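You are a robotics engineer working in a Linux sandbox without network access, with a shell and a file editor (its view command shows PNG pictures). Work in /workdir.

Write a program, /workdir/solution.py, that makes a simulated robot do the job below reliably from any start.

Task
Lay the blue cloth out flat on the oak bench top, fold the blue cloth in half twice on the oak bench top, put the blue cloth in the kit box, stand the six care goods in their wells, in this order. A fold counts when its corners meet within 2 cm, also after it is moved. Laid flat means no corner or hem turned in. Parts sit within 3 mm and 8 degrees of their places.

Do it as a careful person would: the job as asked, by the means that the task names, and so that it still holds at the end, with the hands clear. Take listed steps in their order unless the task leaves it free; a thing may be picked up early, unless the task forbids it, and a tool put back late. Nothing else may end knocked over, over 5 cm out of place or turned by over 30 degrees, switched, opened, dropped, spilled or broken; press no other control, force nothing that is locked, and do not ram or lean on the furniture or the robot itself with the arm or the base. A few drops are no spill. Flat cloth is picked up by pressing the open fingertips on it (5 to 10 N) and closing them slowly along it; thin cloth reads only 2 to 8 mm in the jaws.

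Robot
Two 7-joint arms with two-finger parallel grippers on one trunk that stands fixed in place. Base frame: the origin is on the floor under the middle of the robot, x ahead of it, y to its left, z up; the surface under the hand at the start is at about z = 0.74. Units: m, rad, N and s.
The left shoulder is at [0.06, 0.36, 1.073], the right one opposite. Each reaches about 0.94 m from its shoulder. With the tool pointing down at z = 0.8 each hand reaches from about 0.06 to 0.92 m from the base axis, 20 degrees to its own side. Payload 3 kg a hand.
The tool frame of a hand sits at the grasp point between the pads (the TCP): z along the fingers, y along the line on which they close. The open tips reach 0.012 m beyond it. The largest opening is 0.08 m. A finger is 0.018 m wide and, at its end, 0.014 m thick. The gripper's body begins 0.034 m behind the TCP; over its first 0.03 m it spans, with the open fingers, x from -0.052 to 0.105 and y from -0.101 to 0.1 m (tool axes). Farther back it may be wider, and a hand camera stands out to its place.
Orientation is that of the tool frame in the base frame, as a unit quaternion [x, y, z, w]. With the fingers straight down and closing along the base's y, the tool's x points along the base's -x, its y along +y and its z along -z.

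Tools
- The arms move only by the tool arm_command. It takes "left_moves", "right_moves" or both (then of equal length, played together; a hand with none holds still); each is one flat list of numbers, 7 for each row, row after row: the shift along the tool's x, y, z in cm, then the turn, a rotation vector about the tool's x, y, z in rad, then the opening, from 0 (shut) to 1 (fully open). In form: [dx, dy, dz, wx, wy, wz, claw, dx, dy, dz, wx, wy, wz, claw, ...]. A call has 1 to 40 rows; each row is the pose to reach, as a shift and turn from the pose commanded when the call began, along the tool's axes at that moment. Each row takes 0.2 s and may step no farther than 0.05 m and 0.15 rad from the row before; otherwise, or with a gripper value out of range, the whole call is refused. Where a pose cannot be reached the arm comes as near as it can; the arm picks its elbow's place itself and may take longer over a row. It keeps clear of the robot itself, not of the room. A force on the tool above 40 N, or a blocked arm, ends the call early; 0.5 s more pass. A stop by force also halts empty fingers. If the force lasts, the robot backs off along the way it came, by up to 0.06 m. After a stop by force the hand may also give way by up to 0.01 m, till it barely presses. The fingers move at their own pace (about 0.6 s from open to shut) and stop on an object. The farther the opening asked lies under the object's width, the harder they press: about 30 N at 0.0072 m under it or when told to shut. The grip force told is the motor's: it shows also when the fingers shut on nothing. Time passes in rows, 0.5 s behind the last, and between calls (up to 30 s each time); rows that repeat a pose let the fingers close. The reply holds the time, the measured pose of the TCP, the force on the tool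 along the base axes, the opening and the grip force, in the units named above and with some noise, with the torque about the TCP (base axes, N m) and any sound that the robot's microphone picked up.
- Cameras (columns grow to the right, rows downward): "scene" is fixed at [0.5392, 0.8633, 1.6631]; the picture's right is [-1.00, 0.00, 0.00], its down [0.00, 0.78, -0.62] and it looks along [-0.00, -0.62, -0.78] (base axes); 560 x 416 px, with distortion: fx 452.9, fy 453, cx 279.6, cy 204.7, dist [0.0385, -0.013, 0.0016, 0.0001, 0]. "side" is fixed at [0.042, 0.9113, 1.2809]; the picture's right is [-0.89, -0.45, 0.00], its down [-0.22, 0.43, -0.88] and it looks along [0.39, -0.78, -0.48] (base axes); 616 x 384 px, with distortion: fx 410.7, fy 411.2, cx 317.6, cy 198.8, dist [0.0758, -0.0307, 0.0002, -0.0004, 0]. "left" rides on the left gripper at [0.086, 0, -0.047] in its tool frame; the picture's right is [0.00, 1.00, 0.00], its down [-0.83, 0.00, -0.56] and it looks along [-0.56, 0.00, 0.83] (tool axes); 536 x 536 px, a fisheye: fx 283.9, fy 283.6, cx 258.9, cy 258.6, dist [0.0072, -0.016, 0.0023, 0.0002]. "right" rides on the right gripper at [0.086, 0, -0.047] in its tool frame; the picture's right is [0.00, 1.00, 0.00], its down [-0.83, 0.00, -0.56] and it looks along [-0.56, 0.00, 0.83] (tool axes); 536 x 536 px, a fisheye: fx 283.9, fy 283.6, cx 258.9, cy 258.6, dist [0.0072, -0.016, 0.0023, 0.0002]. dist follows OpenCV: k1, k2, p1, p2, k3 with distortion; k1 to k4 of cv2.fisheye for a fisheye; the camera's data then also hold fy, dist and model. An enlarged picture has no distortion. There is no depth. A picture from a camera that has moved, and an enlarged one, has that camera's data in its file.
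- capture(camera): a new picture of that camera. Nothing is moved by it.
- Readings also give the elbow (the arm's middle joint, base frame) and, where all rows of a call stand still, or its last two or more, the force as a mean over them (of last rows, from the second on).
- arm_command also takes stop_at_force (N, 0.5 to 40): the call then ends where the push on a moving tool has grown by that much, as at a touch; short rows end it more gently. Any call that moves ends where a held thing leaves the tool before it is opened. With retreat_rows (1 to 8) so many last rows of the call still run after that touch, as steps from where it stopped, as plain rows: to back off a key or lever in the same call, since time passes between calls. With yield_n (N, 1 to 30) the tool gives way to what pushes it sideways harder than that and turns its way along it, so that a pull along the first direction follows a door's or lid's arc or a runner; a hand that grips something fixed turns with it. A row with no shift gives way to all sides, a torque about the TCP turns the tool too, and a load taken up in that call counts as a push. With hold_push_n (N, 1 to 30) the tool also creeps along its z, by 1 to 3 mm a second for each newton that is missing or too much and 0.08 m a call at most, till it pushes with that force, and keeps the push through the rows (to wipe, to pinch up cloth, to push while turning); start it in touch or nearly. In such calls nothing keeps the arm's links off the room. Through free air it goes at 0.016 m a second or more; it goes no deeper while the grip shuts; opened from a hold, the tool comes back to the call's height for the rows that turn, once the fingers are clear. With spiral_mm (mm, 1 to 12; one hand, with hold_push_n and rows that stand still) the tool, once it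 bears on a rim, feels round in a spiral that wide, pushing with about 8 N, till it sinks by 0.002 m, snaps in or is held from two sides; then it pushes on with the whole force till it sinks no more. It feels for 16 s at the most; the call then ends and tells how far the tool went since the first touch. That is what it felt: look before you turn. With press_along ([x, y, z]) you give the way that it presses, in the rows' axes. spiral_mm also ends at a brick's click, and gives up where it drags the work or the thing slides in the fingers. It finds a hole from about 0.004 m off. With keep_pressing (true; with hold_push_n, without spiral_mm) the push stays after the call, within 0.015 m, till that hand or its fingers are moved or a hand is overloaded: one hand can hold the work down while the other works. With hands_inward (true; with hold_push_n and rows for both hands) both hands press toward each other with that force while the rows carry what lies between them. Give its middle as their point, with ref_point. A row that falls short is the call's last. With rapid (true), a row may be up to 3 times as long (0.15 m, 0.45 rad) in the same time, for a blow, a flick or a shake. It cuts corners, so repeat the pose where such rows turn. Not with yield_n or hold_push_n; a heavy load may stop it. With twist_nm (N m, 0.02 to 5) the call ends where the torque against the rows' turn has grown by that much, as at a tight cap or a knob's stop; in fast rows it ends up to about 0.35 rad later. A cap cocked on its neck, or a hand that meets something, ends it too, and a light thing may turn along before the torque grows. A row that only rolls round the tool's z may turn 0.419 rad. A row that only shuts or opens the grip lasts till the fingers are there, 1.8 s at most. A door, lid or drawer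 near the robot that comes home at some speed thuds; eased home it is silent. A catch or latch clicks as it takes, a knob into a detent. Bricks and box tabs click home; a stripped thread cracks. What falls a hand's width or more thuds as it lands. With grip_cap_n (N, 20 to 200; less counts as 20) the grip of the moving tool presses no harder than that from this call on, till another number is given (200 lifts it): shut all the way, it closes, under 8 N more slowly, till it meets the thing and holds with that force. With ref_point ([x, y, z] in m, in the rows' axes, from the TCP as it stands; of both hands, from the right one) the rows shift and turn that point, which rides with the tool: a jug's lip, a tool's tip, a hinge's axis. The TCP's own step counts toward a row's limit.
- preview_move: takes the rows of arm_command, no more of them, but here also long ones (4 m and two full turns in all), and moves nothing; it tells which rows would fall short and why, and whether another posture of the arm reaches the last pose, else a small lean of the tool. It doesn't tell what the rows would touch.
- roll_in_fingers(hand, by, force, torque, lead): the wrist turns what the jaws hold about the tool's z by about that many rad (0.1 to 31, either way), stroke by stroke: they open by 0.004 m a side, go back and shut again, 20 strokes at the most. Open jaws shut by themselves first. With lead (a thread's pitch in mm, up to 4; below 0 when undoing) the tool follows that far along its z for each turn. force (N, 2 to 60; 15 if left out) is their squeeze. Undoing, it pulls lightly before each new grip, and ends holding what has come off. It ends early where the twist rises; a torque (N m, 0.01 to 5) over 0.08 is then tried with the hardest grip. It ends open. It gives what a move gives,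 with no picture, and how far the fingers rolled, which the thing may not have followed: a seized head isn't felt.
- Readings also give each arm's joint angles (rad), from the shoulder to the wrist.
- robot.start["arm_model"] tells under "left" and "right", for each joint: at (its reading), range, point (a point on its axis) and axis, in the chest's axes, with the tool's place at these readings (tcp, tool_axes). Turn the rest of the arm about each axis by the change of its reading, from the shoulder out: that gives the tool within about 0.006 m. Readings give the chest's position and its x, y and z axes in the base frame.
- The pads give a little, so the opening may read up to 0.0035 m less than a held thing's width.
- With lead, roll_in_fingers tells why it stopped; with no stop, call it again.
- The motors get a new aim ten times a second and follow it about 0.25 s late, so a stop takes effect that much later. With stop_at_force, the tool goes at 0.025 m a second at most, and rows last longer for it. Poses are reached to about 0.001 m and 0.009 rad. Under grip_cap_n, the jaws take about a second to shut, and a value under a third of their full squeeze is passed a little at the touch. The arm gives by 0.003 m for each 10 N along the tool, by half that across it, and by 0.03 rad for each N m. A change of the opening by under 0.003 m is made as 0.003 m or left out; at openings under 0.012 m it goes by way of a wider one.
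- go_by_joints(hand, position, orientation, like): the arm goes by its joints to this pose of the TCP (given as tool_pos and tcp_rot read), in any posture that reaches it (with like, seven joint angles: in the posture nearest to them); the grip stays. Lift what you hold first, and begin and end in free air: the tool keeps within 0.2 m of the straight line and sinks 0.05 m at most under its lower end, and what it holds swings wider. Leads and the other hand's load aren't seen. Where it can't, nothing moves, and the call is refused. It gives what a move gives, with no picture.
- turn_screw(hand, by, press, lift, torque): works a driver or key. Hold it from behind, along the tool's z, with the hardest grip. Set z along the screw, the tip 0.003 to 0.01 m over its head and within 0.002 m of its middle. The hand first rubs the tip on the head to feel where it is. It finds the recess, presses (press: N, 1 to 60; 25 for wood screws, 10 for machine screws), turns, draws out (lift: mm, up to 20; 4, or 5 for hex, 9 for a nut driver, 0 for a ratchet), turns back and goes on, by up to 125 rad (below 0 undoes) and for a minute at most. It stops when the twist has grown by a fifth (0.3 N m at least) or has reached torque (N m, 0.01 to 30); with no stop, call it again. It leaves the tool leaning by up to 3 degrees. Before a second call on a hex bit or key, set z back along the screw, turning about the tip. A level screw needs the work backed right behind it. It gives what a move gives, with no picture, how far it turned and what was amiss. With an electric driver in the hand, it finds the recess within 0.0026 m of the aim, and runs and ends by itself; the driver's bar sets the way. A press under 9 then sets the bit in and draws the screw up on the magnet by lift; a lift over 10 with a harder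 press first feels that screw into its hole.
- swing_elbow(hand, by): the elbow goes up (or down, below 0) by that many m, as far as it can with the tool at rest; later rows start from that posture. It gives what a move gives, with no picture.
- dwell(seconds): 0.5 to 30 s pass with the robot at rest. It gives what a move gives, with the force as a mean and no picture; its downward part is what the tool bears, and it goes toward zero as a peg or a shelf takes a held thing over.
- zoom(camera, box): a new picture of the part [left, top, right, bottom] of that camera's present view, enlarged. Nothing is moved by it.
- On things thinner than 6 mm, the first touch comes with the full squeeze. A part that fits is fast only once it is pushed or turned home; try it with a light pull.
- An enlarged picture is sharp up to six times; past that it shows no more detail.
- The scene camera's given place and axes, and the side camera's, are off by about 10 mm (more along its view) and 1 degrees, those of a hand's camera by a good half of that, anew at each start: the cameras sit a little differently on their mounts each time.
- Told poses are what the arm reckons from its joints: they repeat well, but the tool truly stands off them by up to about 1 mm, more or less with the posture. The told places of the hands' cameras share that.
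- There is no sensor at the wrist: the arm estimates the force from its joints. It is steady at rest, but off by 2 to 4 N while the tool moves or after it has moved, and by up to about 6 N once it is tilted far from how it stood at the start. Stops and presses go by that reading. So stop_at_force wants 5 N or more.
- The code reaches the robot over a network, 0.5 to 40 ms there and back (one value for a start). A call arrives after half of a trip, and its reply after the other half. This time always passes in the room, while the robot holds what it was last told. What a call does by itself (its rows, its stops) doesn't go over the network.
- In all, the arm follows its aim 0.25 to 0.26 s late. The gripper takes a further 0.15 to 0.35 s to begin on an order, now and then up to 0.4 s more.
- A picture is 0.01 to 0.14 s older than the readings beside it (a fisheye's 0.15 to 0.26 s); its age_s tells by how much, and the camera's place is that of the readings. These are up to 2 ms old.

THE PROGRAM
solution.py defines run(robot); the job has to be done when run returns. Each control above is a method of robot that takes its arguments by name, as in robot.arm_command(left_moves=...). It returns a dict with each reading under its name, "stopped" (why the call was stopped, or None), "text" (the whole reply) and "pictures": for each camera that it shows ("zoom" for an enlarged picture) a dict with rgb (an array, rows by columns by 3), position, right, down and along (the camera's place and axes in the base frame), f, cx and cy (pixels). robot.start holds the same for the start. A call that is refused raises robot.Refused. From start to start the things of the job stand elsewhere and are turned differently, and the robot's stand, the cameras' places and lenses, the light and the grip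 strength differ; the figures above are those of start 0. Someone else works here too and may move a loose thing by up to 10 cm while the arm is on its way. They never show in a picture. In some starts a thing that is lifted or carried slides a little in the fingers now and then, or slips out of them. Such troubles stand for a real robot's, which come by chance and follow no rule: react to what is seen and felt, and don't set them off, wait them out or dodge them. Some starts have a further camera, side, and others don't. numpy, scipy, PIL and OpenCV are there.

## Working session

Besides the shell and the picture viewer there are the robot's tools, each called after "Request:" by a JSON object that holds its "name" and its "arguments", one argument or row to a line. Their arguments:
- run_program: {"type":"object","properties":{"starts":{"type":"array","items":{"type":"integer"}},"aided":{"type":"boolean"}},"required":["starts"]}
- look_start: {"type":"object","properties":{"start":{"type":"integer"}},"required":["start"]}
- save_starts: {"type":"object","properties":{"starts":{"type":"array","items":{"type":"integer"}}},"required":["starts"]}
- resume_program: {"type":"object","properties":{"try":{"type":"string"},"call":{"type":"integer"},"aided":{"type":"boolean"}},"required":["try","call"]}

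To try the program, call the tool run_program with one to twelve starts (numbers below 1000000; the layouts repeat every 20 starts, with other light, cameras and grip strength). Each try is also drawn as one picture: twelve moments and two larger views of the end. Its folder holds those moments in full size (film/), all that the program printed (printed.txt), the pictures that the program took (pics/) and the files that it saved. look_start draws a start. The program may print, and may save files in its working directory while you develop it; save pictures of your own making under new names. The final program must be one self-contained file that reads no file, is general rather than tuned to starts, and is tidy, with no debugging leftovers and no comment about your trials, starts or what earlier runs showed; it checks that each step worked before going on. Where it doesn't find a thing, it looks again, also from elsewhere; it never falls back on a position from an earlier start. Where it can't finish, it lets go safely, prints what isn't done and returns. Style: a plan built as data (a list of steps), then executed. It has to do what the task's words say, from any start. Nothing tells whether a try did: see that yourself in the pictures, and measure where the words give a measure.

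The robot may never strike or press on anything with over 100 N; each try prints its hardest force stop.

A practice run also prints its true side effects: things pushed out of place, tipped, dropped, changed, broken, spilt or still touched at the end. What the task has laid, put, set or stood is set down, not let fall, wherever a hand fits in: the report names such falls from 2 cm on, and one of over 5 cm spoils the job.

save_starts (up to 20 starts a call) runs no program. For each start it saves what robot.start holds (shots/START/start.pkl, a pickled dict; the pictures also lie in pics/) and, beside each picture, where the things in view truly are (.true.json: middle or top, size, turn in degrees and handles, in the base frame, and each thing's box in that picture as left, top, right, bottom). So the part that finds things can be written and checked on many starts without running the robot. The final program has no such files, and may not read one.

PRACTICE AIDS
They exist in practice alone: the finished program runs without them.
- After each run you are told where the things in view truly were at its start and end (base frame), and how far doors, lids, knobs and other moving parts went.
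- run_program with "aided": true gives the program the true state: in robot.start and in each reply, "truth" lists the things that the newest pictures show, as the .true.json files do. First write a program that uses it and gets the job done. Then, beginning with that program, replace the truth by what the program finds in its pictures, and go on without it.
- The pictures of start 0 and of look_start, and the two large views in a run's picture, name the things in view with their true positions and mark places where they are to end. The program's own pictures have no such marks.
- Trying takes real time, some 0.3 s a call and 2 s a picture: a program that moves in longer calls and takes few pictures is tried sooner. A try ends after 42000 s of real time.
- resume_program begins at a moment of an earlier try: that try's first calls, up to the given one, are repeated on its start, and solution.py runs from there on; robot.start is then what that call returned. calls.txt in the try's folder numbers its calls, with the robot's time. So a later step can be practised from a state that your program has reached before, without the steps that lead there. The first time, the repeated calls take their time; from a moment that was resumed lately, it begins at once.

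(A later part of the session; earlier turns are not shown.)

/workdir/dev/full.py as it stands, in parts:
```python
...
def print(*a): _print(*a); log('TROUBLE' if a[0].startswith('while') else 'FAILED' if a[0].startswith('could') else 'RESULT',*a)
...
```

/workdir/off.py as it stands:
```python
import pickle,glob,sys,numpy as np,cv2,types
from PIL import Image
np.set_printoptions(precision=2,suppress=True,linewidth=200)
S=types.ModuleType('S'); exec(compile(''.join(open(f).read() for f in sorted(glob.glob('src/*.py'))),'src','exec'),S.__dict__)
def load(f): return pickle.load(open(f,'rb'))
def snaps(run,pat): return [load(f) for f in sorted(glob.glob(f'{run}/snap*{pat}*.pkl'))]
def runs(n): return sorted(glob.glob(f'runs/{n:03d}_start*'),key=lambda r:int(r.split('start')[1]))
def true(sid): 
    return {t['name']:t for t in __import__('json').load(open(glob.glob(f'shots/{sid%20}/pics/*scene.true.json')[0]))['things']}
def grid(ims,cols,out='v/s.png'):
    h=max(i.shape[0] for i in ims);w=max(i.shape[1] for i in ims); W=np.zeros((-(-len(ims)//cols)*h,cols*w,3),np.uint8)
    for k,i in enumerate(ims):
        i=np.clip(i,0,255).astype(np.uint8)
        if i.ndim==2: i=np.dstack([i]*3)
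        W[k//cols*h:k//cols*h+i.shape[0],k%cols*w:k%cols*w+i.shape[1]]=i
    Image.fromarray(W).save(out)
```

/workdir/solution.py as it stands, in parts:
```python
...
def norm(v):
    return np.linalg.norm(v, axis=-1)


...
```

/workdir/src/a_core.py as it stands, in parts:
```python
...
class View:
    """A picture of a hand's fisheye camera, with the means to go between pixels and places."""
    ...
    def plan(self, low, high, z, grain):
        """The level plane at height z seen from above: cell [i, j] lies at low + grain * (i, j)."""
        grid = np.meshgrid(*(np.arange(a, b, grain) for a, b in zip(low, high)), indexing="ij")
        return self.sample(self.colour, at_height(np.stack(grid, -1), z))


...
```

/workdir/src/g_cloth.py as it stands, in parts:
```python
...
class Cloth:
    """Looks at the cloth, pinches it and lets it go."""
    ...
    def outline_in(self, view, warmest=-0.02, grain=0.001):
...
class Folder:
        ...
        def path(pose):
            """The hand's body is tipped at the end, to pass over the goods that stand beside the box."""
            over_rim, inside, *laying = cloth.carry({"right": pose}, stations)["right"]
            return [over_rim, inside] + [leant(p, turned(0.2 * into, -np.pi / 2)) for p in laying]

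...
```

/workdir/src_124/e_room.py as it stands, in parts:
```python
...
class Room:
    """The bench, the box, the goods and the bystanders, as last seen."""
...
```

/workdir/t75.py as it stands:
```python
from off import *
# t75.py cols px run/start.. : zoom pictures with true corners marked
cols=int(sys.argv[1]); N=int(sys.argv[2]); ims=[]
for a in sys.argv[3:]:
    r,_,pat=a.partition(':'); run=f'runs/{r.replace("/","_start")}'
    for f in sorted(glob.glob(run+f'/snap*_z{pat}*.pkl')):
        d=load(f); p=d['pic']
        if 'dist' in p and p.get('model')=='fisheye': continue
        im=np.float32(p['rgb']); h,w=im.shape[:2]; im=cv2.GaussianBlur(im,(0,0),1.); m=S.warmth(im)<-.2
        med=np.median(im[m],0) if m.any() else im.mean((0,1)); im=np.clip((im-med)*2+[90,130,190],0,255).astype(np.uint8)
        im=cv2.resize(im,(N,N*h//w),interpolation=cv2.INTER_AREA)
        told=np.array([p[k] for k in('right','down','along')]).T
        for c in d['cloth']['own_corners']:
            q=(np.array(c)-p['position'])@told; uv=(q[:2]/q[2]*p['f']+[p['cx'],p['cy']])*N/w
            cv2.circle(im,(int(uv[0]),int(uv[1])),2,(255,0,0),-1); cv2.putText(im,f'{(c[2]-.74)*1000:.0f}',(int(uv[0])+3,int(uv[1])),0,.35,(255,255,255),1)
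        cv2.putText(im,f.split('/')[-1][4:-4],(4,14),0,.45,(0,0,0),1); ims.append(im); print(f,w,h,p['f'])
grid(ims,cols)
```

Request:
{"name": "run_program", "arguments": {
  "starts": [196,197,198,199,200,201,202,203,204,205,212,213]
}}

```text
start 196: the program ran to its end; ended at 704 s after 365 calls; force stops 0; side effects: none; picture: runs/124_start196/film.png
truly, at the start (base frame, m): blue cloth middle [0.58, 0.122, 0.759], its own corners [[0.49, 0.161, 0.746], [0.555, 0.113, 0.741], [0.558, 0.06, 0.741], [0.643, 0.226, 0.742]], 28% lying open; oak bench top top [0.64, -0.19, 0.74], turned -90.0 degrees; kit box top [0.55, -0.368, 0.744], turned -90.0 degrees; teal wash bottle middle [0.397, -0.269, 0.775], turned -92.0 degrees; yellow wax stick middle [0.33, -0.369, 0.768], turned 71.0 degrees; pink polish jar middle [0.39, -0.493, 0.761], turned 126.0 degrees; red dusting brush middle [0.488, -0.602, 0.768], turned -29.0 degrees; green silk reel middle [0.382, -0.63, 0.763], turned -2.0 degrees; purple pearl vial middle [0.423, -0.761, 0.765], turned -21.0 degrees; navy kit box middle [0.55, -0.42, 0.753], turned -90.0 degrees
truly, at the end (base frame, m): blue cloth middle [0.549, -0.363, 0.751], its own corners [[0.62, -0.298, 0.745], [0.618, -0.296, 0.752], [0.622, -0.295, 0.747], [0.618, -0.3, 0.747]], 24% lying open; oak bench top top [0.64, -0.19, 0.74], turned -90.0 degrees; kit box top [0.56, -0.364, 0.744], turned -93.0 degrees; teal wash bottle middle [0.617, -0.488, 0.779], turned -145.0 degrees; yellow wax stick middle [0.56, -0.485, 0.772], turned 56.0 degrees; pink polish jar middle [0.496, -0.48, 0.765], turned 109.0 degrees; red dusting brush middle [0.615, -0.539, 0.772], turned 37.0 degrees; green silk reel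 middle [0.557, -0.536, 0.767], turned -42.0 degrees; purple pearl vial middle [0.493, -0.532, 0.769], turned 69.0 degrees; navy kit box middle [0.557, -0.416, 0.753], turned -93.0 degrees
could not stand the pink polish jar in its well: stopped on the way: stopped in row 1 (right hand): the held thing left the tool; the commanded pose is now the measured one
the job is done

start 197: the program ran to its end; ended at 958 s after 490 calls; force stops 1, the hardest at 51 N; side effects: none; picture: runs/124_start197/film.png
truly, at the start (base frame, m): blue cloth middle [0.541, 0.432, 0.757], its own corners [[0.441, 0.451, 0.766], [0.514, 0.42, 0.742], [0.547, 0.33, 0.755], [0.595, 0.526, 0.741]], 27% lying open; oak bench top top [0.64, 0.06, 0.74], turned -90.0 degrees; kit box top [0.55, -0.118, 0.744], turned -90.0 degrees; teal wash bottle middle [0.382, -0.184, 0.775], turned -36.0 degrees; yellow wax stick middle [0.518, -0.381, 0.768], turned 64.0 degrees; pink polish jar middle [0.429, 0.099, 0.761], turned 82.0 degrees; red dusting brush middle [0.475, -0.379, 0.768], turned -8.0 degrees; green silk reel middle [0.386, -0.44, 0.763], turned -28.0 degrees; purple pearl vial middle [0.439, -0.375, 0.765], turned 109.0 degrees; navy kit box middle [0.55, -0.17, 0.753], turned -90.0 degrees
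truly, at the end (base frame, m): blue cloth middle [0.543, -0.113, 0.751], its own corners [[0.606, -0.039, 0.745], [0.602, -0.041, 0.752], [0.612, -0.041, 0.75], [0.612, -0.059, 0.75]], 24% lying open; oak bench top top [0.64, 0.06, 0.74], turned -90.0 degrees; kit box top [0.55, -0.12, 0.744], turned -90.0 degrees; teal wash bottle middle [0.614, -0.24, 0.779], turned -40.0 degrees; yellow wax stick middle [0.557, -0.24, 0.772], turned 81.0 degrees; pink polish jar middle [0.492, -0.24, 0.765], turned 36.0 degrees; red dusting brush middle [0.614, -0.292, 0.772], turned 3.0 degrees; green silk reel middle [0.557, -0.292, 0.767], turned 109.0 degrees; purple pearl vial middle [0.492, -0.292, 0.769], turned 121.0 degrees; navy kit box middle [0.55, -0.172, 0.753], turned -90.0 degrees; orange seed bead jar middle [0.92, 0.56, 0.782], turned -99.0 degrees
while spreading the cloth: the cloth is not in the fingers
could not put the cloth in the kit box: the cloth has not stayed folded
the job is done

start 198: the program ran to its end; ended at 1018 s after 527 calls; force stops 1, the hardest at 47 N; side effects: none; picture: runs/124_start198/film.png
truly, at the start (base frame, m): blue cloth middle [0.644, 0.336, 0.758], its own corners [[0.549, 0.361, 0.762], [0.623, 0.332, 0.741], [0.617, 0.275, 0.755], [0.681, 0.449, 0.741]], 29% lying open; oak bench top top [0.69, 0.01, 0.74], turned -90.0 degrees; kit box top [0.6, -0.168, 0.744], turned -90.0 degrees; teal wash bottle middle [0.533, -0.497, 0.775], turned 136.0 degrees; yellow wax stick middle [0.396, -0.26, 0.768], turned -74.0 degrees; pink polish jar middle [0.565, -0.009, 0.761], turned -105.0 degrees; red dusting brush middle [0.408, -0.408, 0.768], turned -8.0 degrees; green silk reel middle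 [0.446, -0.416, 0.763], turned 88.0 degrees; purple pearl vial middle [0.474, -0.211, 0.765], turned 117.0 degrees; navy kit box middle [0.6, -0.22, 0.753], turned -90.0 degrees; purple seed bead jar middle [0.975, 0.33, 0.782], turned -81.0 degrees
truly, at the end (base frame, m): blue cloth middle [0.593, -0.167, 0.751], its own corners [[0.639, -0.096, 0.759], [0.654, -0.09, 0.745], [0.656, -0.091, 0.745], [0.659, -0.102, 0.745]], 24% lying open; oak bench top top [0.69, 0.01, 0.74], turned -90.0 degrees; kit box top [0.596, -0.169, 0.744], turned -91.0 degrees; teal wash bottle middle [0.659, -0.289, 0.779], turned -141.0 degrees; yellow wax stick middle [0.6, -0.289, 0.772], turned -85.0 degrees; pink polish jar middle [0.537, -0.288, 0.765], turned 123.0 degrees; red dusting brush middle [0.657, -0.342, 0.772], turned 0.0 degrees; green silk reel middle [0.6, -0.341, 0.767], turned 167.0 degrees; purple pearl vial middle [0.535, -0.339, 0.769], turned 100.0 degrees; navy kit box middle [0.596, -0.221, 0.753], turned -91.0 degrees
could not stand the pink polish jar in its well: stopped on the way: stopped in row 6 (right hand): the held thing left the tool; the commanded pose is now the measured one
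could not stand the teal wash bottle in its well: the teal wash bottle is not in the fingers
the job is done

start 199: the program ran to its end; ended at 509 s after 275 calls; force stops 0; side effects: none; picture: runs/124_start199/film.png
truly, at the start (base frame, m): blue cloth middle [0.611, 0.202, 0.758], its own corners [[0.538, 0.257, 0.745], [0.604, 0.197, 0.741], [0.569, 0.162, 0.75], [0.68, 0.276, 0.741]], 25% lying open; oak bench top top [0.64, -0.09, 0.74], turned -90.0 degrees; kit box top [0.55, -0.268, 0.744], turned -90.0 degrees; teal wash bottle middle [0.343, -0.332, 0.775], turned 171.0 degrees; yellow wax stick middle [0.415, -0.397, 0.768], turned -124.0 degrees; pink polish jar middle [0.356, -0.255, 0.761], turned 15.0 degrees; red dusting brush middle [0.393, -0.468, 0.768], turned 23.0 degrees; green silk reel middle [0.34, -0.553, 0.763], turned 96.0 degrees; purple pearl vial middle [0.439, -0.517, 0.765], turned -50.0 degrees; navy kit box middle [0.55, -0.32, 0.753], turned -90.0 degrees
truly, at the end (base frame, m): blue cloth middle [0.547, -0.268, 0.749], its own corners [[0.611, -0.195, 0.752], [0.608, -0.196, 0.745], [0.605, -0.201, 0.746], [0.613, -0.194, 0.751]], 25% lying open; oak bench top top [0.64, -0.09, 0.74], turned -90.0 degrees; kit box top [0.552, -0.273, 0.744], turned -92.0 degrees; teal wash bottle middle [0.612, -0.395, 0.779], turned 162.0 degrees; yellow wax stick middle [0.554, -0.393, 0.772], turned -121.0 degrees; pink polish jar middle [0.49, -0.392, 0.765], turned 73.0 degrees; red dusting brush middle [0.61, -0.447, 0.772], turned 32.0 degrees; green silk reel middle [0.553, -0.445, 0.767], turned 53.0 degrees; purple pearl vial middle [0.488, -0.443, 0.769], turned -38.0 degrees; navy kit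 box middle [0.55, -0.325, 0.753], turned -92.0 degrees
the job is done

start 200: the program ran to its end; ended at 1685 s after 853 calls; force stops 0; side effects: none; picture: runs/124_start200/film.png
truly, at the start (base frame, m): blue cloth middle [0.616, 0.327, 0.76], its own corners [[0.531, 0.369, 0.746], [0.606, 0.312, 0.741], [0.586, 0.267, 0.743], [0.659, 0.414, 0.741]], 24% lying open; oak bench top top [0.69, -0.04, 0.74], turned -90.0 degrees; kit box top [0.6, -0.218, 0.744], turned -90.0 degrees; teal wash bottle middle [0.465, -0.134, 0.775], turned -50.0 degrees; yellow wax stick middle [0.522, -0.01, 0.768], turned 143.0 degrees; pink polish jar middle [0.406, -0.254, 0.761], turned -122.0 degrees; red dusting brush middle [0.379, -0.425, 0.768], turned 6.0 degrees; green silk reel middle [0.481, -0.507, 0.763], turned 149.0 degrees; purple pearl vial middle [0.374, -0.196, 0.765], turned 101.0 degrees; navy kit box middle [0.6, -0.27, 0.753], turned -90.0 degrees
truly, at the end (base frame, m): blue cloth middle [0.604, -0.223, 0.75], its own corners [[0.673, -0.146, 0.749], [0.662, -0.152, 0.747], [0.665, -0.151, 0.745], [0.673, -0.161, 0.751]], 25% lying open; oak bench top top [0.69, -0.04, 0.74], turned -90.0 degrees; kit box top [0.598, -0.221, 0.744], turned -90.0 degrees; teal wash bottle middle [0.664, -0.341, 0.779], turned -53.0 degrees; yellow wax stick middle [0.606, -0.341, 0.772], turned 106.0 degrees; pink polish jar middle [0.541, -0.341, 0.765], turned -172.0 degrees; red dusting brush middle [0.663, -0.394, 0.772], turned 12.0 degrees; green silk reel middle [0.605, -0.394, 0.767], turned -115.0 degrees; purple pearl vial middle [0.542, -0.393, 0.769], turned 70.0 degrees; navy kit box middle [0.599, -0.273, 0.753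], turned -90.0 degrees
could not fold the cloth in half again: the quarters do not lie on each other
while spreading the cloth: the cloth is not in the fingers
could not fold the cloth in half: the halves do not lie on each other
while spreading the cloth: the cloth is not in the fingers
could not smooth the folded cloth: the quarters do not lie on each other
while spreading the cloth: the cloth is not in the fingers
the job is done

start 201: the program ran to its end; ended at 554 s after 298 calls; force stops 0; side effects: none; picture: runs/124_start201/film.png
truly, at the start (base frame, m): blue cloth middle [0.677, 0.165, 0.76], its own corners [[0.602, 0.235, 0.744], [0.647, 0.173, 0.743], [0.642, 0.098, 0.772], [0.762, 0.228, 0.741]], 25% lying open; oak bench top top [0.74, -0.14, 0.74], turned -90.0 degrees; kit box top [0.65, -0.318, 0.744], turned -90.0 degrees; teal wash bottle middle [0.498, -0.26, 0.775], turned -16.0 degrees; yellow wax stick middle [0.443, -0.365, 0.768], turned 30.0 degrees; pink polish jar middle [0.594, -0.109, 0.761], turned 7.0 degrees; red dusting brush middle [0.512, -0.447, 0.768], turned 33.0 degrees; green silk reel middle [0.418, -0.279, 0.763], turned 161.0 degrees; purple pearl vial middle [0.568, -0.182, 0.765], turned 167.0 degrees; navy kit box middle [0.65, -0.37, 0.753], turned -90.0 degrees
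truly, at the end (base frame, m): blue cloth middle [0.66, -0.32, 0.748], its own corners [[0.729, -0.258, 0.745], [0.73, -0.259, 0.745], [0.738, -0.256, 0.748], [0.734, -0.258, 0.749]], 25% lying open; oak bench top top [0.74, -0.14, 0.74], turned -90.0 degrees; kit box top [0.658, -0.322, 0.744], turned -94.0 degrees; teal wash bottle middle [0.713, -0.445, 0.779], turned -2.0 degrees; yellow wax stick middle [0.655, -0.442, 0.772], turned 24.0 degrees; pink polish jar middle [0.593, -0.438, 0.765], turned -28.0 degrees; red dusting brush middle [0.71, -0.497, 0.772], turned 33.0 degrees; green silk reel middle [0.653, -0.494, 0.767], turned 65.0 degrees; purple pearl vial middle [0.589, -0.49, 0.769], turned 72.0 degrees; navy kit box middle [0.654, -0.374, 0.753], turned -94.0 degrees
the job is done

start 202: the program ran to its end; ended at 753 s after 383 calls; force stops 0; side effects: none; picture: runs/124_start202/film.png
truly, at the start (base frame, m): blue cloth middle [0.53, 0.279, 0.759], its own corners [[0.459, 0.334, 0.76], [0.521, 0.277, 0.74], [0.5, 0.222, 0.742], [0.576, 0.364, 0.741]], 26% lying open; oak bench top top [0.59, -0.09, 0.74], turned -90.0 degrees; kit box top [0.5, -0.268, 0.744], turned -90.0 degrees; teal wash bottle middle [0.283, -0.321, 0.775], turned 44.0 degrees; yellow wax stick middle [0.377, -0.058, 0.768], turned -34.0 degrees; pink polish jar middle [0.299, -0.205, 0.761], turned 108.0 degrees; red dusting brush middle [0.355, -0.404, 0.768], turned 11.0 degrees; green silk reel middle [0.36, -0.578, 0.763], turned 87.0 degrees; purple pearl vial middle [0.33, -0.513, 0.765], turned -81.0 degrees; navy kit box middle [0.5, -0.32, 0.753], turned -90.0 degrees
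truly, at the end (base frame, m): blue cloth middle [0.499, -0.263, 0.752], its own corners [[0.569, -0.194, 0.749], [0.566, -0.196, 0.746], [0.567, -0.194, 0.745], [0.563, -0.2, 0.757]], 22% lying open; oak bench top top [0.59, -0.09, 0.74], turned -90.0 degrees; kit box top [0.502, -0.267, 0.744], turned -91.0 degrees; teal wash bottle middle [0.564, -0.387, 0.779], turned 30.0 degrees; yellow wax stick middle [0.506, -0.388, 0.772], turned -80.0 degrees; pink polish jar middle [0.443, -0.387, 0.765], turned 70.0 degrees; red dusting brush middle [0.563, -0.44, 0.772], turned 44.0 degrees; green silk reel middle [0.506, -0.44, 0.767], turned 57.0 degrees; purple pearl vial middle [0.441, -0.438, 0.769], turned -63.0 degrees; navy kit box middle [0.501, -0.319, 0.753], turned -91.0 degrees; orange seed bead jar middle [0.87, 0.41, 0.782], turned -99.0 degrees
while spreading the cloth: the cloth is not in the fingers
the job is done

start 203: the program ran to its end; ended at 1586 s after 760 calls; force stops 0; side effects: none; picture: runs/124_start203/film.png
truly, at the start (base frame, m): blue cloth middle [0.566, 0.358, 0.76], its own corners [[0.463, 0.354, 0.749], [0.539, 0.319, 0.743], [0.6, 0.264, 0.757], [0.611, 0.438, 0.741]], 25% lying open; oak bench top top [0.69, 0.01, 0.74], turned -90.0 degrees; kit box top [0.6, -0.168, 0.744], turned -90.0 degrees; teal wash bottle middle [0.383, -0.354, 0.775], turned 135.0 degrees; yellow wax stick middle [0.533, -0.441, 0.768], turned 7.0 degrees; pink polish jar middle [0.516, 0.053, 0.761], turned -88.0 degrees; red dusting brush middle [0.371, -0.238, 0.768], turned -4.0 degrees; green silk reel middle [0.455, -0.262, 0.763], turned 111.0 degrees; purple pearl vial middle [0.405, -0.305, 0.765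], turned -14.0 degrees; navy kit box middle [0.6, -0.22, 0.753], turned -90.0 degrees
truly, at the end (base frame, m): blue cloth middle [0.609, -0.173, 0.75], its own corners [[0.685, -0.113, 0.753], [0.684, -0.112, 0.752], [0.687, -0.111, 0.748], [0.682, -0.123, 0.755]], 24% lying open; oak bench top top [0.69, 0.01, 0.74], turned -90.0 degrees; kit box top [0.597, -0.168, 0.744], turned -91.0 degrees; teal wash bottle middle [0.659, -0.289, 0.779], turned 165.0 degrees; yellow wax stick middle [0.601, -0.288, 0.772], turned 23.0 degrees; pink polish jar middle [0.538, -0.287, 0.765], turned -123.0 degrees; red dusting brush middle [0.658, -0.341, 0.772], turned -47.0 degrees; green silk reel middle [0.601, -0.34, 0.767], turned 167.0 degrees; purple pearl vial middle [0.536, -0.339, 0.769], turned -44.0 degrees; navy kit box middle [0.596, -0.22, 0.753], turned -91.0 degrees
while spreading the cloth: the hands cannot both reach the cloth
while spreading the cloth: the cloth is not in the fingers
while spreading the cloth: the cloth is not in the fingers
the job is done

start 204: the program ran to its end; ended at 602 s after 329 calls; force stops 0; side effects: none; picture: runs/124_start204/film.png
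truly, at the start (base frame, m): blue cloth middle [0.604, 0.157, 0.759], its own corners [[0.535, 0.229, 0.755], [0.58, 0.163, 0.741], [0.575, 0.091, 0.745], [0.69, 0.21, 0.741]], 29% lying open; oak bench top top [0.74, -0.09, 0.74], turned -90.0 degrees; kit box top [0.65, -0.268, 0.744], turned -90.0 degrees; teal wash bottle middle [0.471, -0.191, 0.775], turned -63.0 degrees; yellow wax stick middle [0.48, -0.312, 0.768], turned 83.0 degrees; pink polish jar middle [0.446, -0.111, 0.761], turned -118.0 degrees; red dusting brush middle [0.457, -0.486, 0.768], turned 1.0 degrees; green silk reel middle [0.466, -0.379, 0.763], turned -96.0 degrees; purple pearl vial middle [0.526, -0.042, 0.765], turned 79.0 degrees; navy kit box middle [0.65, -0.32, 0.753], turned -90.0 degrees
truly, at the end (base frame, m): blue cloth middle [0.654, -0.267, 0.75], its own corners [[0.726, -0.197, 0.754], [0.723, -0.21, 0.747], [0.725, -0.207, 0.745], [0.72, -0.199, 0.754]], 25% lying open; oak bench top top [0.74, -0.09, 0.74], turned -90.0 degrees; kit box top [0.653, -0.268, 0.744], turned -92.0 degrees; teal wash bottle middle [0.713, -0.389, 0.779], turned -65.0 degrees; yellow wax stick middle [0.656, -0.387, 0.772], turned 51.0 degrees; pink polish jar middle [0.592, -0.387, 0.765], turned -161.0 degrees; red dusting brush middle [0.712, -0.441, 0.772], turned 11.0 degrees; green silk reel middle [0.654, -0.44, 0.767], turned -171.0 degrees; purple pearl vial middle [0.591, -0.438, 0.769], turned 39.0 degrees; navy kit box middle [0.652, -0.32, 0.753], turned -92.0 degrees
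could not get the pink polish jar out of the cloth's way: the pink polish jar was not where it had been seen
the job is done

start 205: the program ran to its end; ended at 569 s after 316 calls; force stops 1, the hardest at 40 N; side effects: none; picture: runs/124_start205/film.png
truly, at the start (base frame, m): blue cloth middle [0.547, 0.423, 0.757], its own corners [[0.471, 0.487, 0.746], [0.535, 0.417, 0.74], [0.527, 0.293, 0.741], [0.634, 0.503, 0.741]], 32% lying open; oak bench top top [0.64, 0.06, 0.74], turned -90.0 degrees; kit box top [0.55, -0.118, 0.744], turned -90.0 degrees; teal wash bottle middle [0.33, -0.331, 0.775], turned 81.0 degrees; yellow wax stick middle [0.417, -0.362, 0.768], turned 157.0 degrees; pink polish jar middle [0.388, -0.159, 0.761], turned -132.0 degrees; red dusting brush middle [0.49, -0.429, 0.768], turned 26.0 degrees; green silk reel middle [0.33, -0.229, 0.763], turned 24.0 degrees; purple pearl vial middle [0.412, 0.035, 0.765], turned -66.0 degrees; navy kit box middle [0.55, -0.17, 0.753], turned -90.0 degrees
truly, at the end (base frame, m): blue cloth middle [0.55, -0.128, 0.75], its own corners [[0.623, -0.069, 0.745], [0.625, -0.063, 0.746], [0.62, -0.058, 0.749], [0.617, -0.068, 0.745]], 24% lying open; oak bench top top [0.64, 0.06, 0.74], turned -90.0 degrees; kit box top [0.552, -0.123, 0.744], turned -91.0 degrees; teal wash bottle middle [0.612, -0.245, 0.779], turned 74.0 degrees; yellow wax stick middle [0.555, -0.244, 0.772], turned 159.0 degrees; pink polish jar middle [0.49, -0.241, 0.765], turned -160.0 degrees; red dusting brush middle [0.612, -0.297, 0.772], turned 40.0 degrees; green silk reel middle [0.554, -0.296, 0.767], turned 63.0 degrees; purple pearl vial middle [0.49, -0.293, 0.769],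 turned -103.0 degrees; navy kit box middle [0.55, -0.175, 0.753], turned -91.0 degrees; orange seed bead jar middle [0.92, 0.56, 0.782], turned -99.0 degrees
the job is done

start 212: the program ran to its end; ended at 3019 s after 1335 calls; force stops 0; side effects: none; picture: runs/124_start212/film.png
truly, at the start (base frame, m): blue cloth middle [0.696, 0.382, 0.759], its own corners [[0.611, 0.443, 0.751], [0.672, 0.391, 0.741], [0.667, 0.324, 0.753], [0.773, 0.479, 0.741]], 32% lying open; oak bench top top [0.79, 0.01, 0.74], turned -90.0 degrees; kit box top [0.7, -0.168, 0.744], turned -90.0 degrees; teal wash bottle middle [0.643, 0.089, 0.775], turned 47.0 degrees; yellow wax stick middle [0.518, -0.219, 0.768], turned 27.0 degrees; pink polish jar middle [0.568, -0.428, 0.761], turned 144.0 degrees; red dusting brush middle [0.514, -0.387, 0.768], turned 4.0 degrees; green silk reel middle [0.552, -0.097, 0.763], turned 155.0 degrees; purple pearl vial middle [0.483, -0.304, 0.765], turned -70.0 degrees; navy kit box middle [0.7, -0.22, 0.753], turned -90.0 degrees
truly, at the end (base frame, m): blue cloth middle [0.702, 0.133, 0.745], its own corners [[0.684, -0.014, 0.75], [0.615, 0.161, 0.748], [0.761, 0.327, 0.742], [0.634, 0.14, 0.762]], 41% lying open; oak bench top top [0.79, 0.01, 0.74], turned -90.0 degrees; kit box top [0.709, -0.181, 0.744], turned -93.0 degrees; teal wash bottle middle [0.79, -0.458, 0.775], turned 3.0 degrees; yellow wax stick middle [0.518, -0.219, 0.768], turned 27.0 degrees; pink polish jar middle [0.568, -0.428, 0.761], turned 144.0 degrees; red dusting brush middle [0.514, -0.387, 0.768], turned 4.0 degrees; green silk reel middle [0.709, -0.437, 0.763], turned 118.0 degrees; purple pearl vial middle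 [0.483, -0.304, 0.765], turned -70.0 degrees; navy kit box middle [0.706, -0.233, 0.753], turned -93.0 degrees
while spreading the cloth: the right hand fell short
while spreading the cloth: the cloth is not in the fingers
while spreading the cloth: the hands cannot both reach the cloth
could not fold the cloth in half: the halves do not lie on each other
could not slide the cloth's end over the bench's edge: the oblong's end does not jut out as it should
while spreading the cloth: the right hand fell short
while spreading the cloth: the cloth is not in the fingers
while spreading the cloth: the cloth is not in the fingers
while spreading the cloth: the right hand fell short
while spreading the cloth: the cloth is not in the fingers
while spreading the cloth: the hands cannot both reach the cloth
while spreading the cloth: the cloth is not in the fingers
could not lay the cloth out flat: the cloth does not lie flat
not done: lay the cloth out flat; fold the cloth in half; slide the cloth's end over the bench's edge; fold the cloth in half again; smooth the folded cloth; slide the folded cloth to the kit box; put the cloth in the kit box; stand the pink polish jar in its well; stand the green silk reel in its well; stand the purple pearl vial in its well; stand the yellow wax stick in its well; stand the red dusting brush in its well; stand the teal wash bottle in its well; have every good in its well; have the cloth still folded in the box

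start 213: the program ran to its end; ended at 805 s after 393 calls; force stops 0; side effects: none; picture: runs/124_start213/film.png
truly, at the start (base frame, m): blue cloth middle [0.685, 0.319, 0.758], its own corners [[0.607, 0.379, 0.76], [0.66, 0.32, 0.741], [0.645, 0.234, 0.742], [0.757, 0.397, 0.742]], 29% lying open; oak bench top top [0.79, -0.04, 0.74], turned -90.0 degrees; kit box top [0.7, -0.218, 0.744], turned -90.0 degrees; teal wash bottle middle [0.534, -0.465, 0.775], turned 65.0 degrees; yellow wax stick middle [0.46, -0.355, 0.768], turned 57.0 degrees; pink polish jar middle [0.53, -0.217, 0.761], turned 150.0 degrees; red dusting brush middle [0.492, -0.405, 0.768], turned -17.0 degrees; green silk reel middle [0.546, -0.378, 0.763], turned -158.0 degrees; purple pearl vial middle [0.55, -0.116, 0.765], turned -31.0 degrees; navy kit box middle [0.7, -0.27, 0.753], turned -90.0 degrees
truly, at the end (base frame, m): blue cloth middle [0.708, -0.212, 0.749], its own corners [[0.779, -0.145, 0.748], [0.776, -0.147, 0.746], [0.778, -0.145, 0.745], [0.773, -0.147, 0.757]], 25% lying open; oak bench top top [0.79, -0.04, 0.74], turned -90.0 degrees; kit box top [0.71, -0.215, 0.744], turned -94.0 degrees; teal wash bottle middle [0.766, -0.338, 0.779], turned 102.0 degrees; yellow wax stick middle [0.709, -0.336, 0.772], turned 57.0 degrees; pink polish jar middle [0.645, -0.332, 0.765], turned 132.0 degrees; red dusting brush middle [0.763, -0.391, 0.772], turned -28.0 degrees; green silk reel middle [0.706, -0.387, 0.767], turned -112.0 degrees; purple pearl vial middle [0.641, -0.383, 0.769], turned -63.0 degrees; navy kit box middle [0.707, -0.267, 0.753], turned -94.0 degrees
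while spreading the cloth: the cloth is not in the fingers
while spreading the cloth: the cloth is not in the fingers
could not stand the teal wash bottle in its well: stopped on the way: stopped in row 5 (right hand): the held thing left the tool; the commanded pose is now the measured one
the job is done
```

```bash
cd /workdir; cp solution.py good_124.py; ls runs/124_start212 runs/124_start212/pics | head -30; cat > gap.py <<'EOF'
import numpy as np
C={196:[[0.62, -0.298, 0.745], [0.618, -0.296, 0.752], [0.622, -0.295, 0.747], [0.618, -0.3, 0.747]],
197:[[0.606, -0.039, 0.745], [0.602, -0.041, 0.752], [0.612, -0.041, 0.75], [0.612, -0.059, 0.75]],
198:[[0.639, -0.096, 0.759], [0.654, -0.09, 0.745], [0.656, -0.091, 0.745], [0.659, -0.102, 0.745]],
199:[[0.611, -0.195, 0.752], [0.608, -0.196, 0.745], [0.605, -0.201, 0.746], [0.613, -0.194, 0.751]],
200:[[0.673, -0.146, 0.749], [0.662, -0.152, 0.747], [0.665, -0.151, 0.745], [0.673, -0.161, 0.751]],
201:[[0.729, -0.258, 0.745], [0.73, -0.259, 0.745], [0.738, -0.256, 0.748], [0.734, -0.258, 0.749]],
202:[[0.569, -0.194, 0.749], [0.566, -0.196, 0.746], [0.567, -0.194, 0.745], [0.563, -0.2, 0.757]],
203:[[0.685, -0.113, 0.753], [0.684, -0.112, 0.752], [0.687, -0.111, 0.748], [0.682, -0.123, 0.755]],
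204:[[0.726, -0.197, 0.754], [0.723, -0.21, 0.747], [0.725, -0.207, 0.745], [0.72, -0.199, 0.754]],
205:[[0.623, -0.069, 0.745], [0.625, -0.063, 0.746], [0.62, -0.058, 0.749], [0.617, -0.068, 0.745]],
213:[[0.779, -0.145, 0.748], [0.776, -0.147, 0.746], [0.778, -0.145, 0.745], [0.773, -0.147, 0.757]]}
for k,c in C.items():
    c=np.array(c)*1000; d=c[:,None]-c; print(k,round(np.linalg.norm(d,axis=2).max(),1),round(np.linalg.norm(d[...,:2],axis=2).max(),1))
EOF
python3 gap.py; for s in 196 198 212 213; do ls -la --time-style=full-iso runs/124_start$s/film.png; done; head -5 runs/124_start212/calls.txt | cut -c1-300
```

```text
runs/124_start212:
calls.txt
film
film.png
pics
printed.txt
solution.py

runs/124_start212/pics:
000_left.json
000_left.png
000_right.json
000_right.png
000_scene.json
000_scene.png
000_side.json
000_side.png
001_left.json
001_left.png
002_right.json
002_right.png
004_left.json
004_left.png
005_right.json
005_right.png
008_left.json
008_left.png
009_right.json
009_right.png
011_left.json
196 7.5 6.4
197 21.5 20.9
198 25.1 20.9
199 11.7 10.6
200 15.1 15.0
201 9.7 9.2
202 14.0 8.5
203 14.8 13.0
204 15.1 13.3
205 12.1 11.4
213 13.2 6.3
-rw-r--r-- 1 agent agent 1317885 1970-01-01 00:00:00.000000000 +0000 runs/124_start196/film.png
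-rw-r--r-- 1 agent agent 1314863 1970-01-01 00:00:00.000000000 +0000 runs/124_start198/film.png
-rw-r--r-- 1 agent agent 1307986 1970-01-01 00:00:00.000000000 +0000 runs/124_start212/film.png
-rw-r--r-- 1 agent agent 1224524 1970-01-01 00:00:00.000000000 +0000 runs/124_start213/film.png
1 0.1 s capture
2 0.1 s capture
3 1.9 s arm_command
4 1.9 s capture
5 1.9 s capture
```

View /workdir/runs/124_start198/film.png

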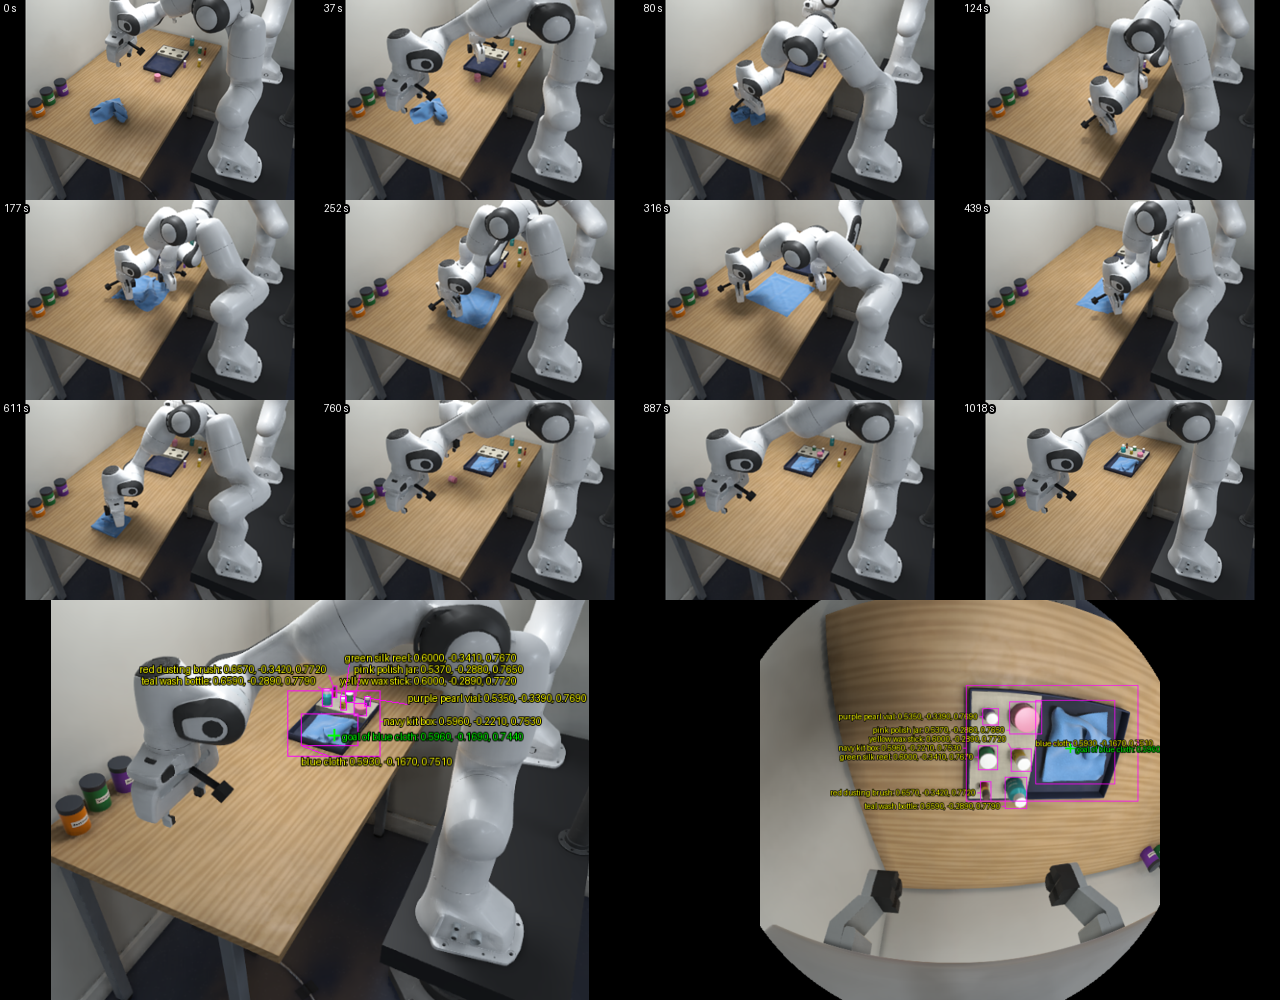

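```bash
cd /workdir && python3 t75.py 7 260 $(for s in 160 162 163 164 165 168 171 174 177; do echo 123/$s:a; done) > /dev/null; cat runs/124_start212/pics/011_left.json | head -c 700; ls runs/124_start212/pics | grep png | wc -l; ls runs/124_start212/pics | grep png | tail -3
```

```text
{"position": [0.5296, 0.2604, 1.1304], "right": [-0.0076, -1.0, 0.0007], "down": [-0.9556, 0.0075, 0.2944], "along": [-0.2944, 0.0016, -0.9556], "f": 283.9, "cx": 258.9, "cy": 258.6, "fy": 283.6, "dist": [0.0072, -0.016, 0.0023, 0.0002], "model": "fisheye", "age_s": 0.236}158
967_left.png
982_left.png
995_left.png
```

View /workdir/v/s.png

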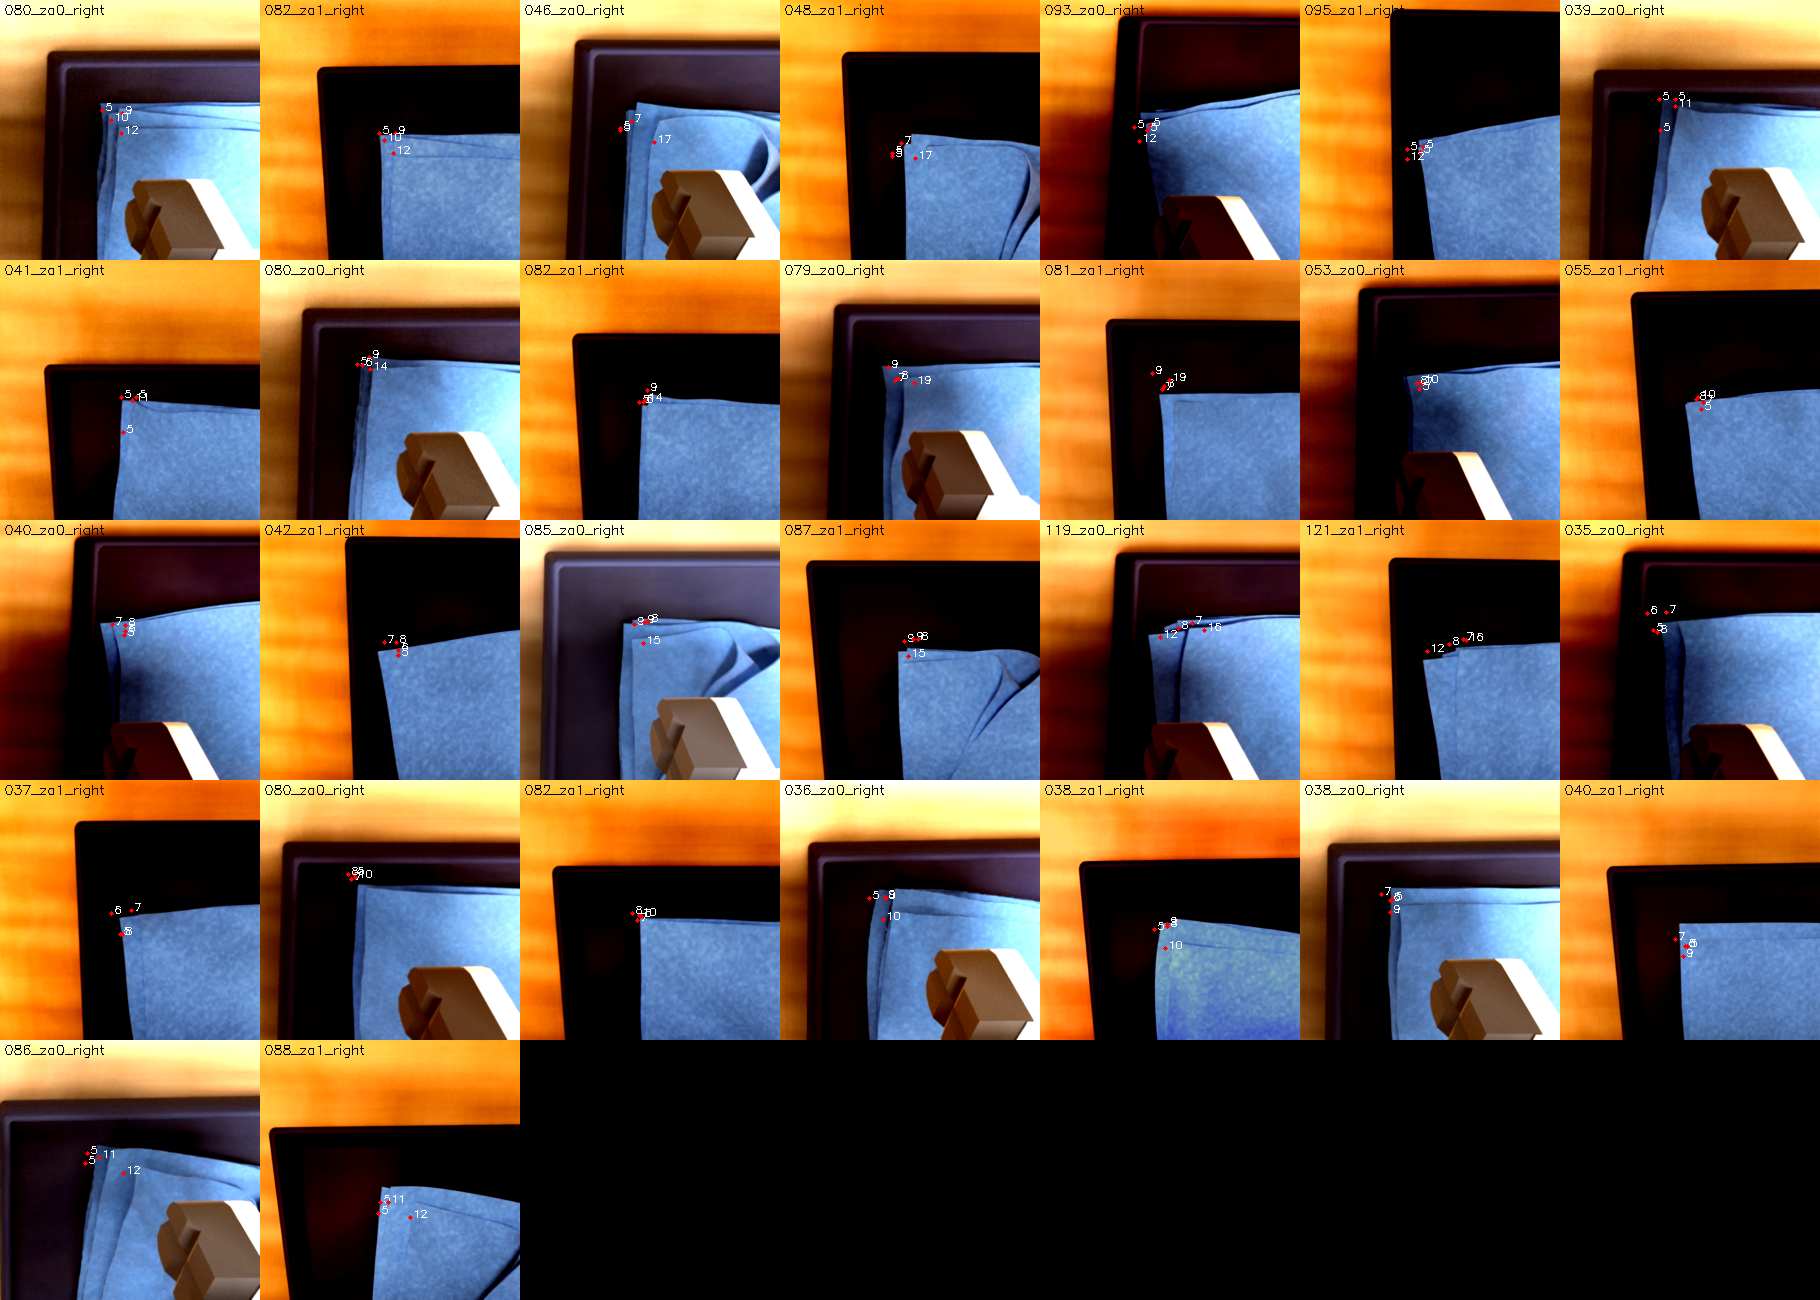

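```bash
cd /workdir && cat > t78.py <<'EOF'
from off import *
import json,re,os
# t78.py run/start near left cols px first last : plan views of an unaided try
d='runs/'+sys.argv[1].replace('/','_start'); near,left=map(float,sys.argv[2:4]); cols,N,a,b=map(int,sys.argv[4:8])
T={int(l.split()[0]):float(l.split()[1]) for l in open(d+'/calls.txt') if l[0].isdigit()}
F=sorted((f for f in glob.glob(d+'/pics/*.png') if re.search('left|right',f)),key=lambda f:int(os.path.basename(f).split('_')[0])); ims=[]
room=S.Room(None); room.edges=np.array([near,near+.7,left-1.2,left]); room.bay=np.array([near+.263,left-.78]); room.wells={0:room.bay+[0,-.145]}
for f in F:
    n=int(os.path.basename(f).split('_')[0])
    if not a<=n<=b: continue
    p=json.load(open(f[:-3]+'json')); p['rgb']=np.array(Image.open(f).convert('RGB')); v=S.View(p); s=S.Cloth(None,room).outline_in(v)
    if not s: continue
    c=s.middle; h=.21; g=2*h/N; im=np.ascontiguousarray(np.clip(v.plan(c-h,c+h,.742,g)[:N,:N],0,255).astype(np.uint8)[::-1,::-1])
    cv2.putText(im,f'{n} {T.get(n,0):.0f}s {s.share:.2f}',(2,11),0,.36,(0,0,0),1); cv2.putText(im,f'{c[0]:.2f} {c[1]:.2f}',(2,N-4),0,.36,(0,0,0),1); ims.append(im)
grid(ims,cols)
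EOF
python3 t78.py 124/212 .44 .61 15 125 60 1400
```

```text
(no output)
```

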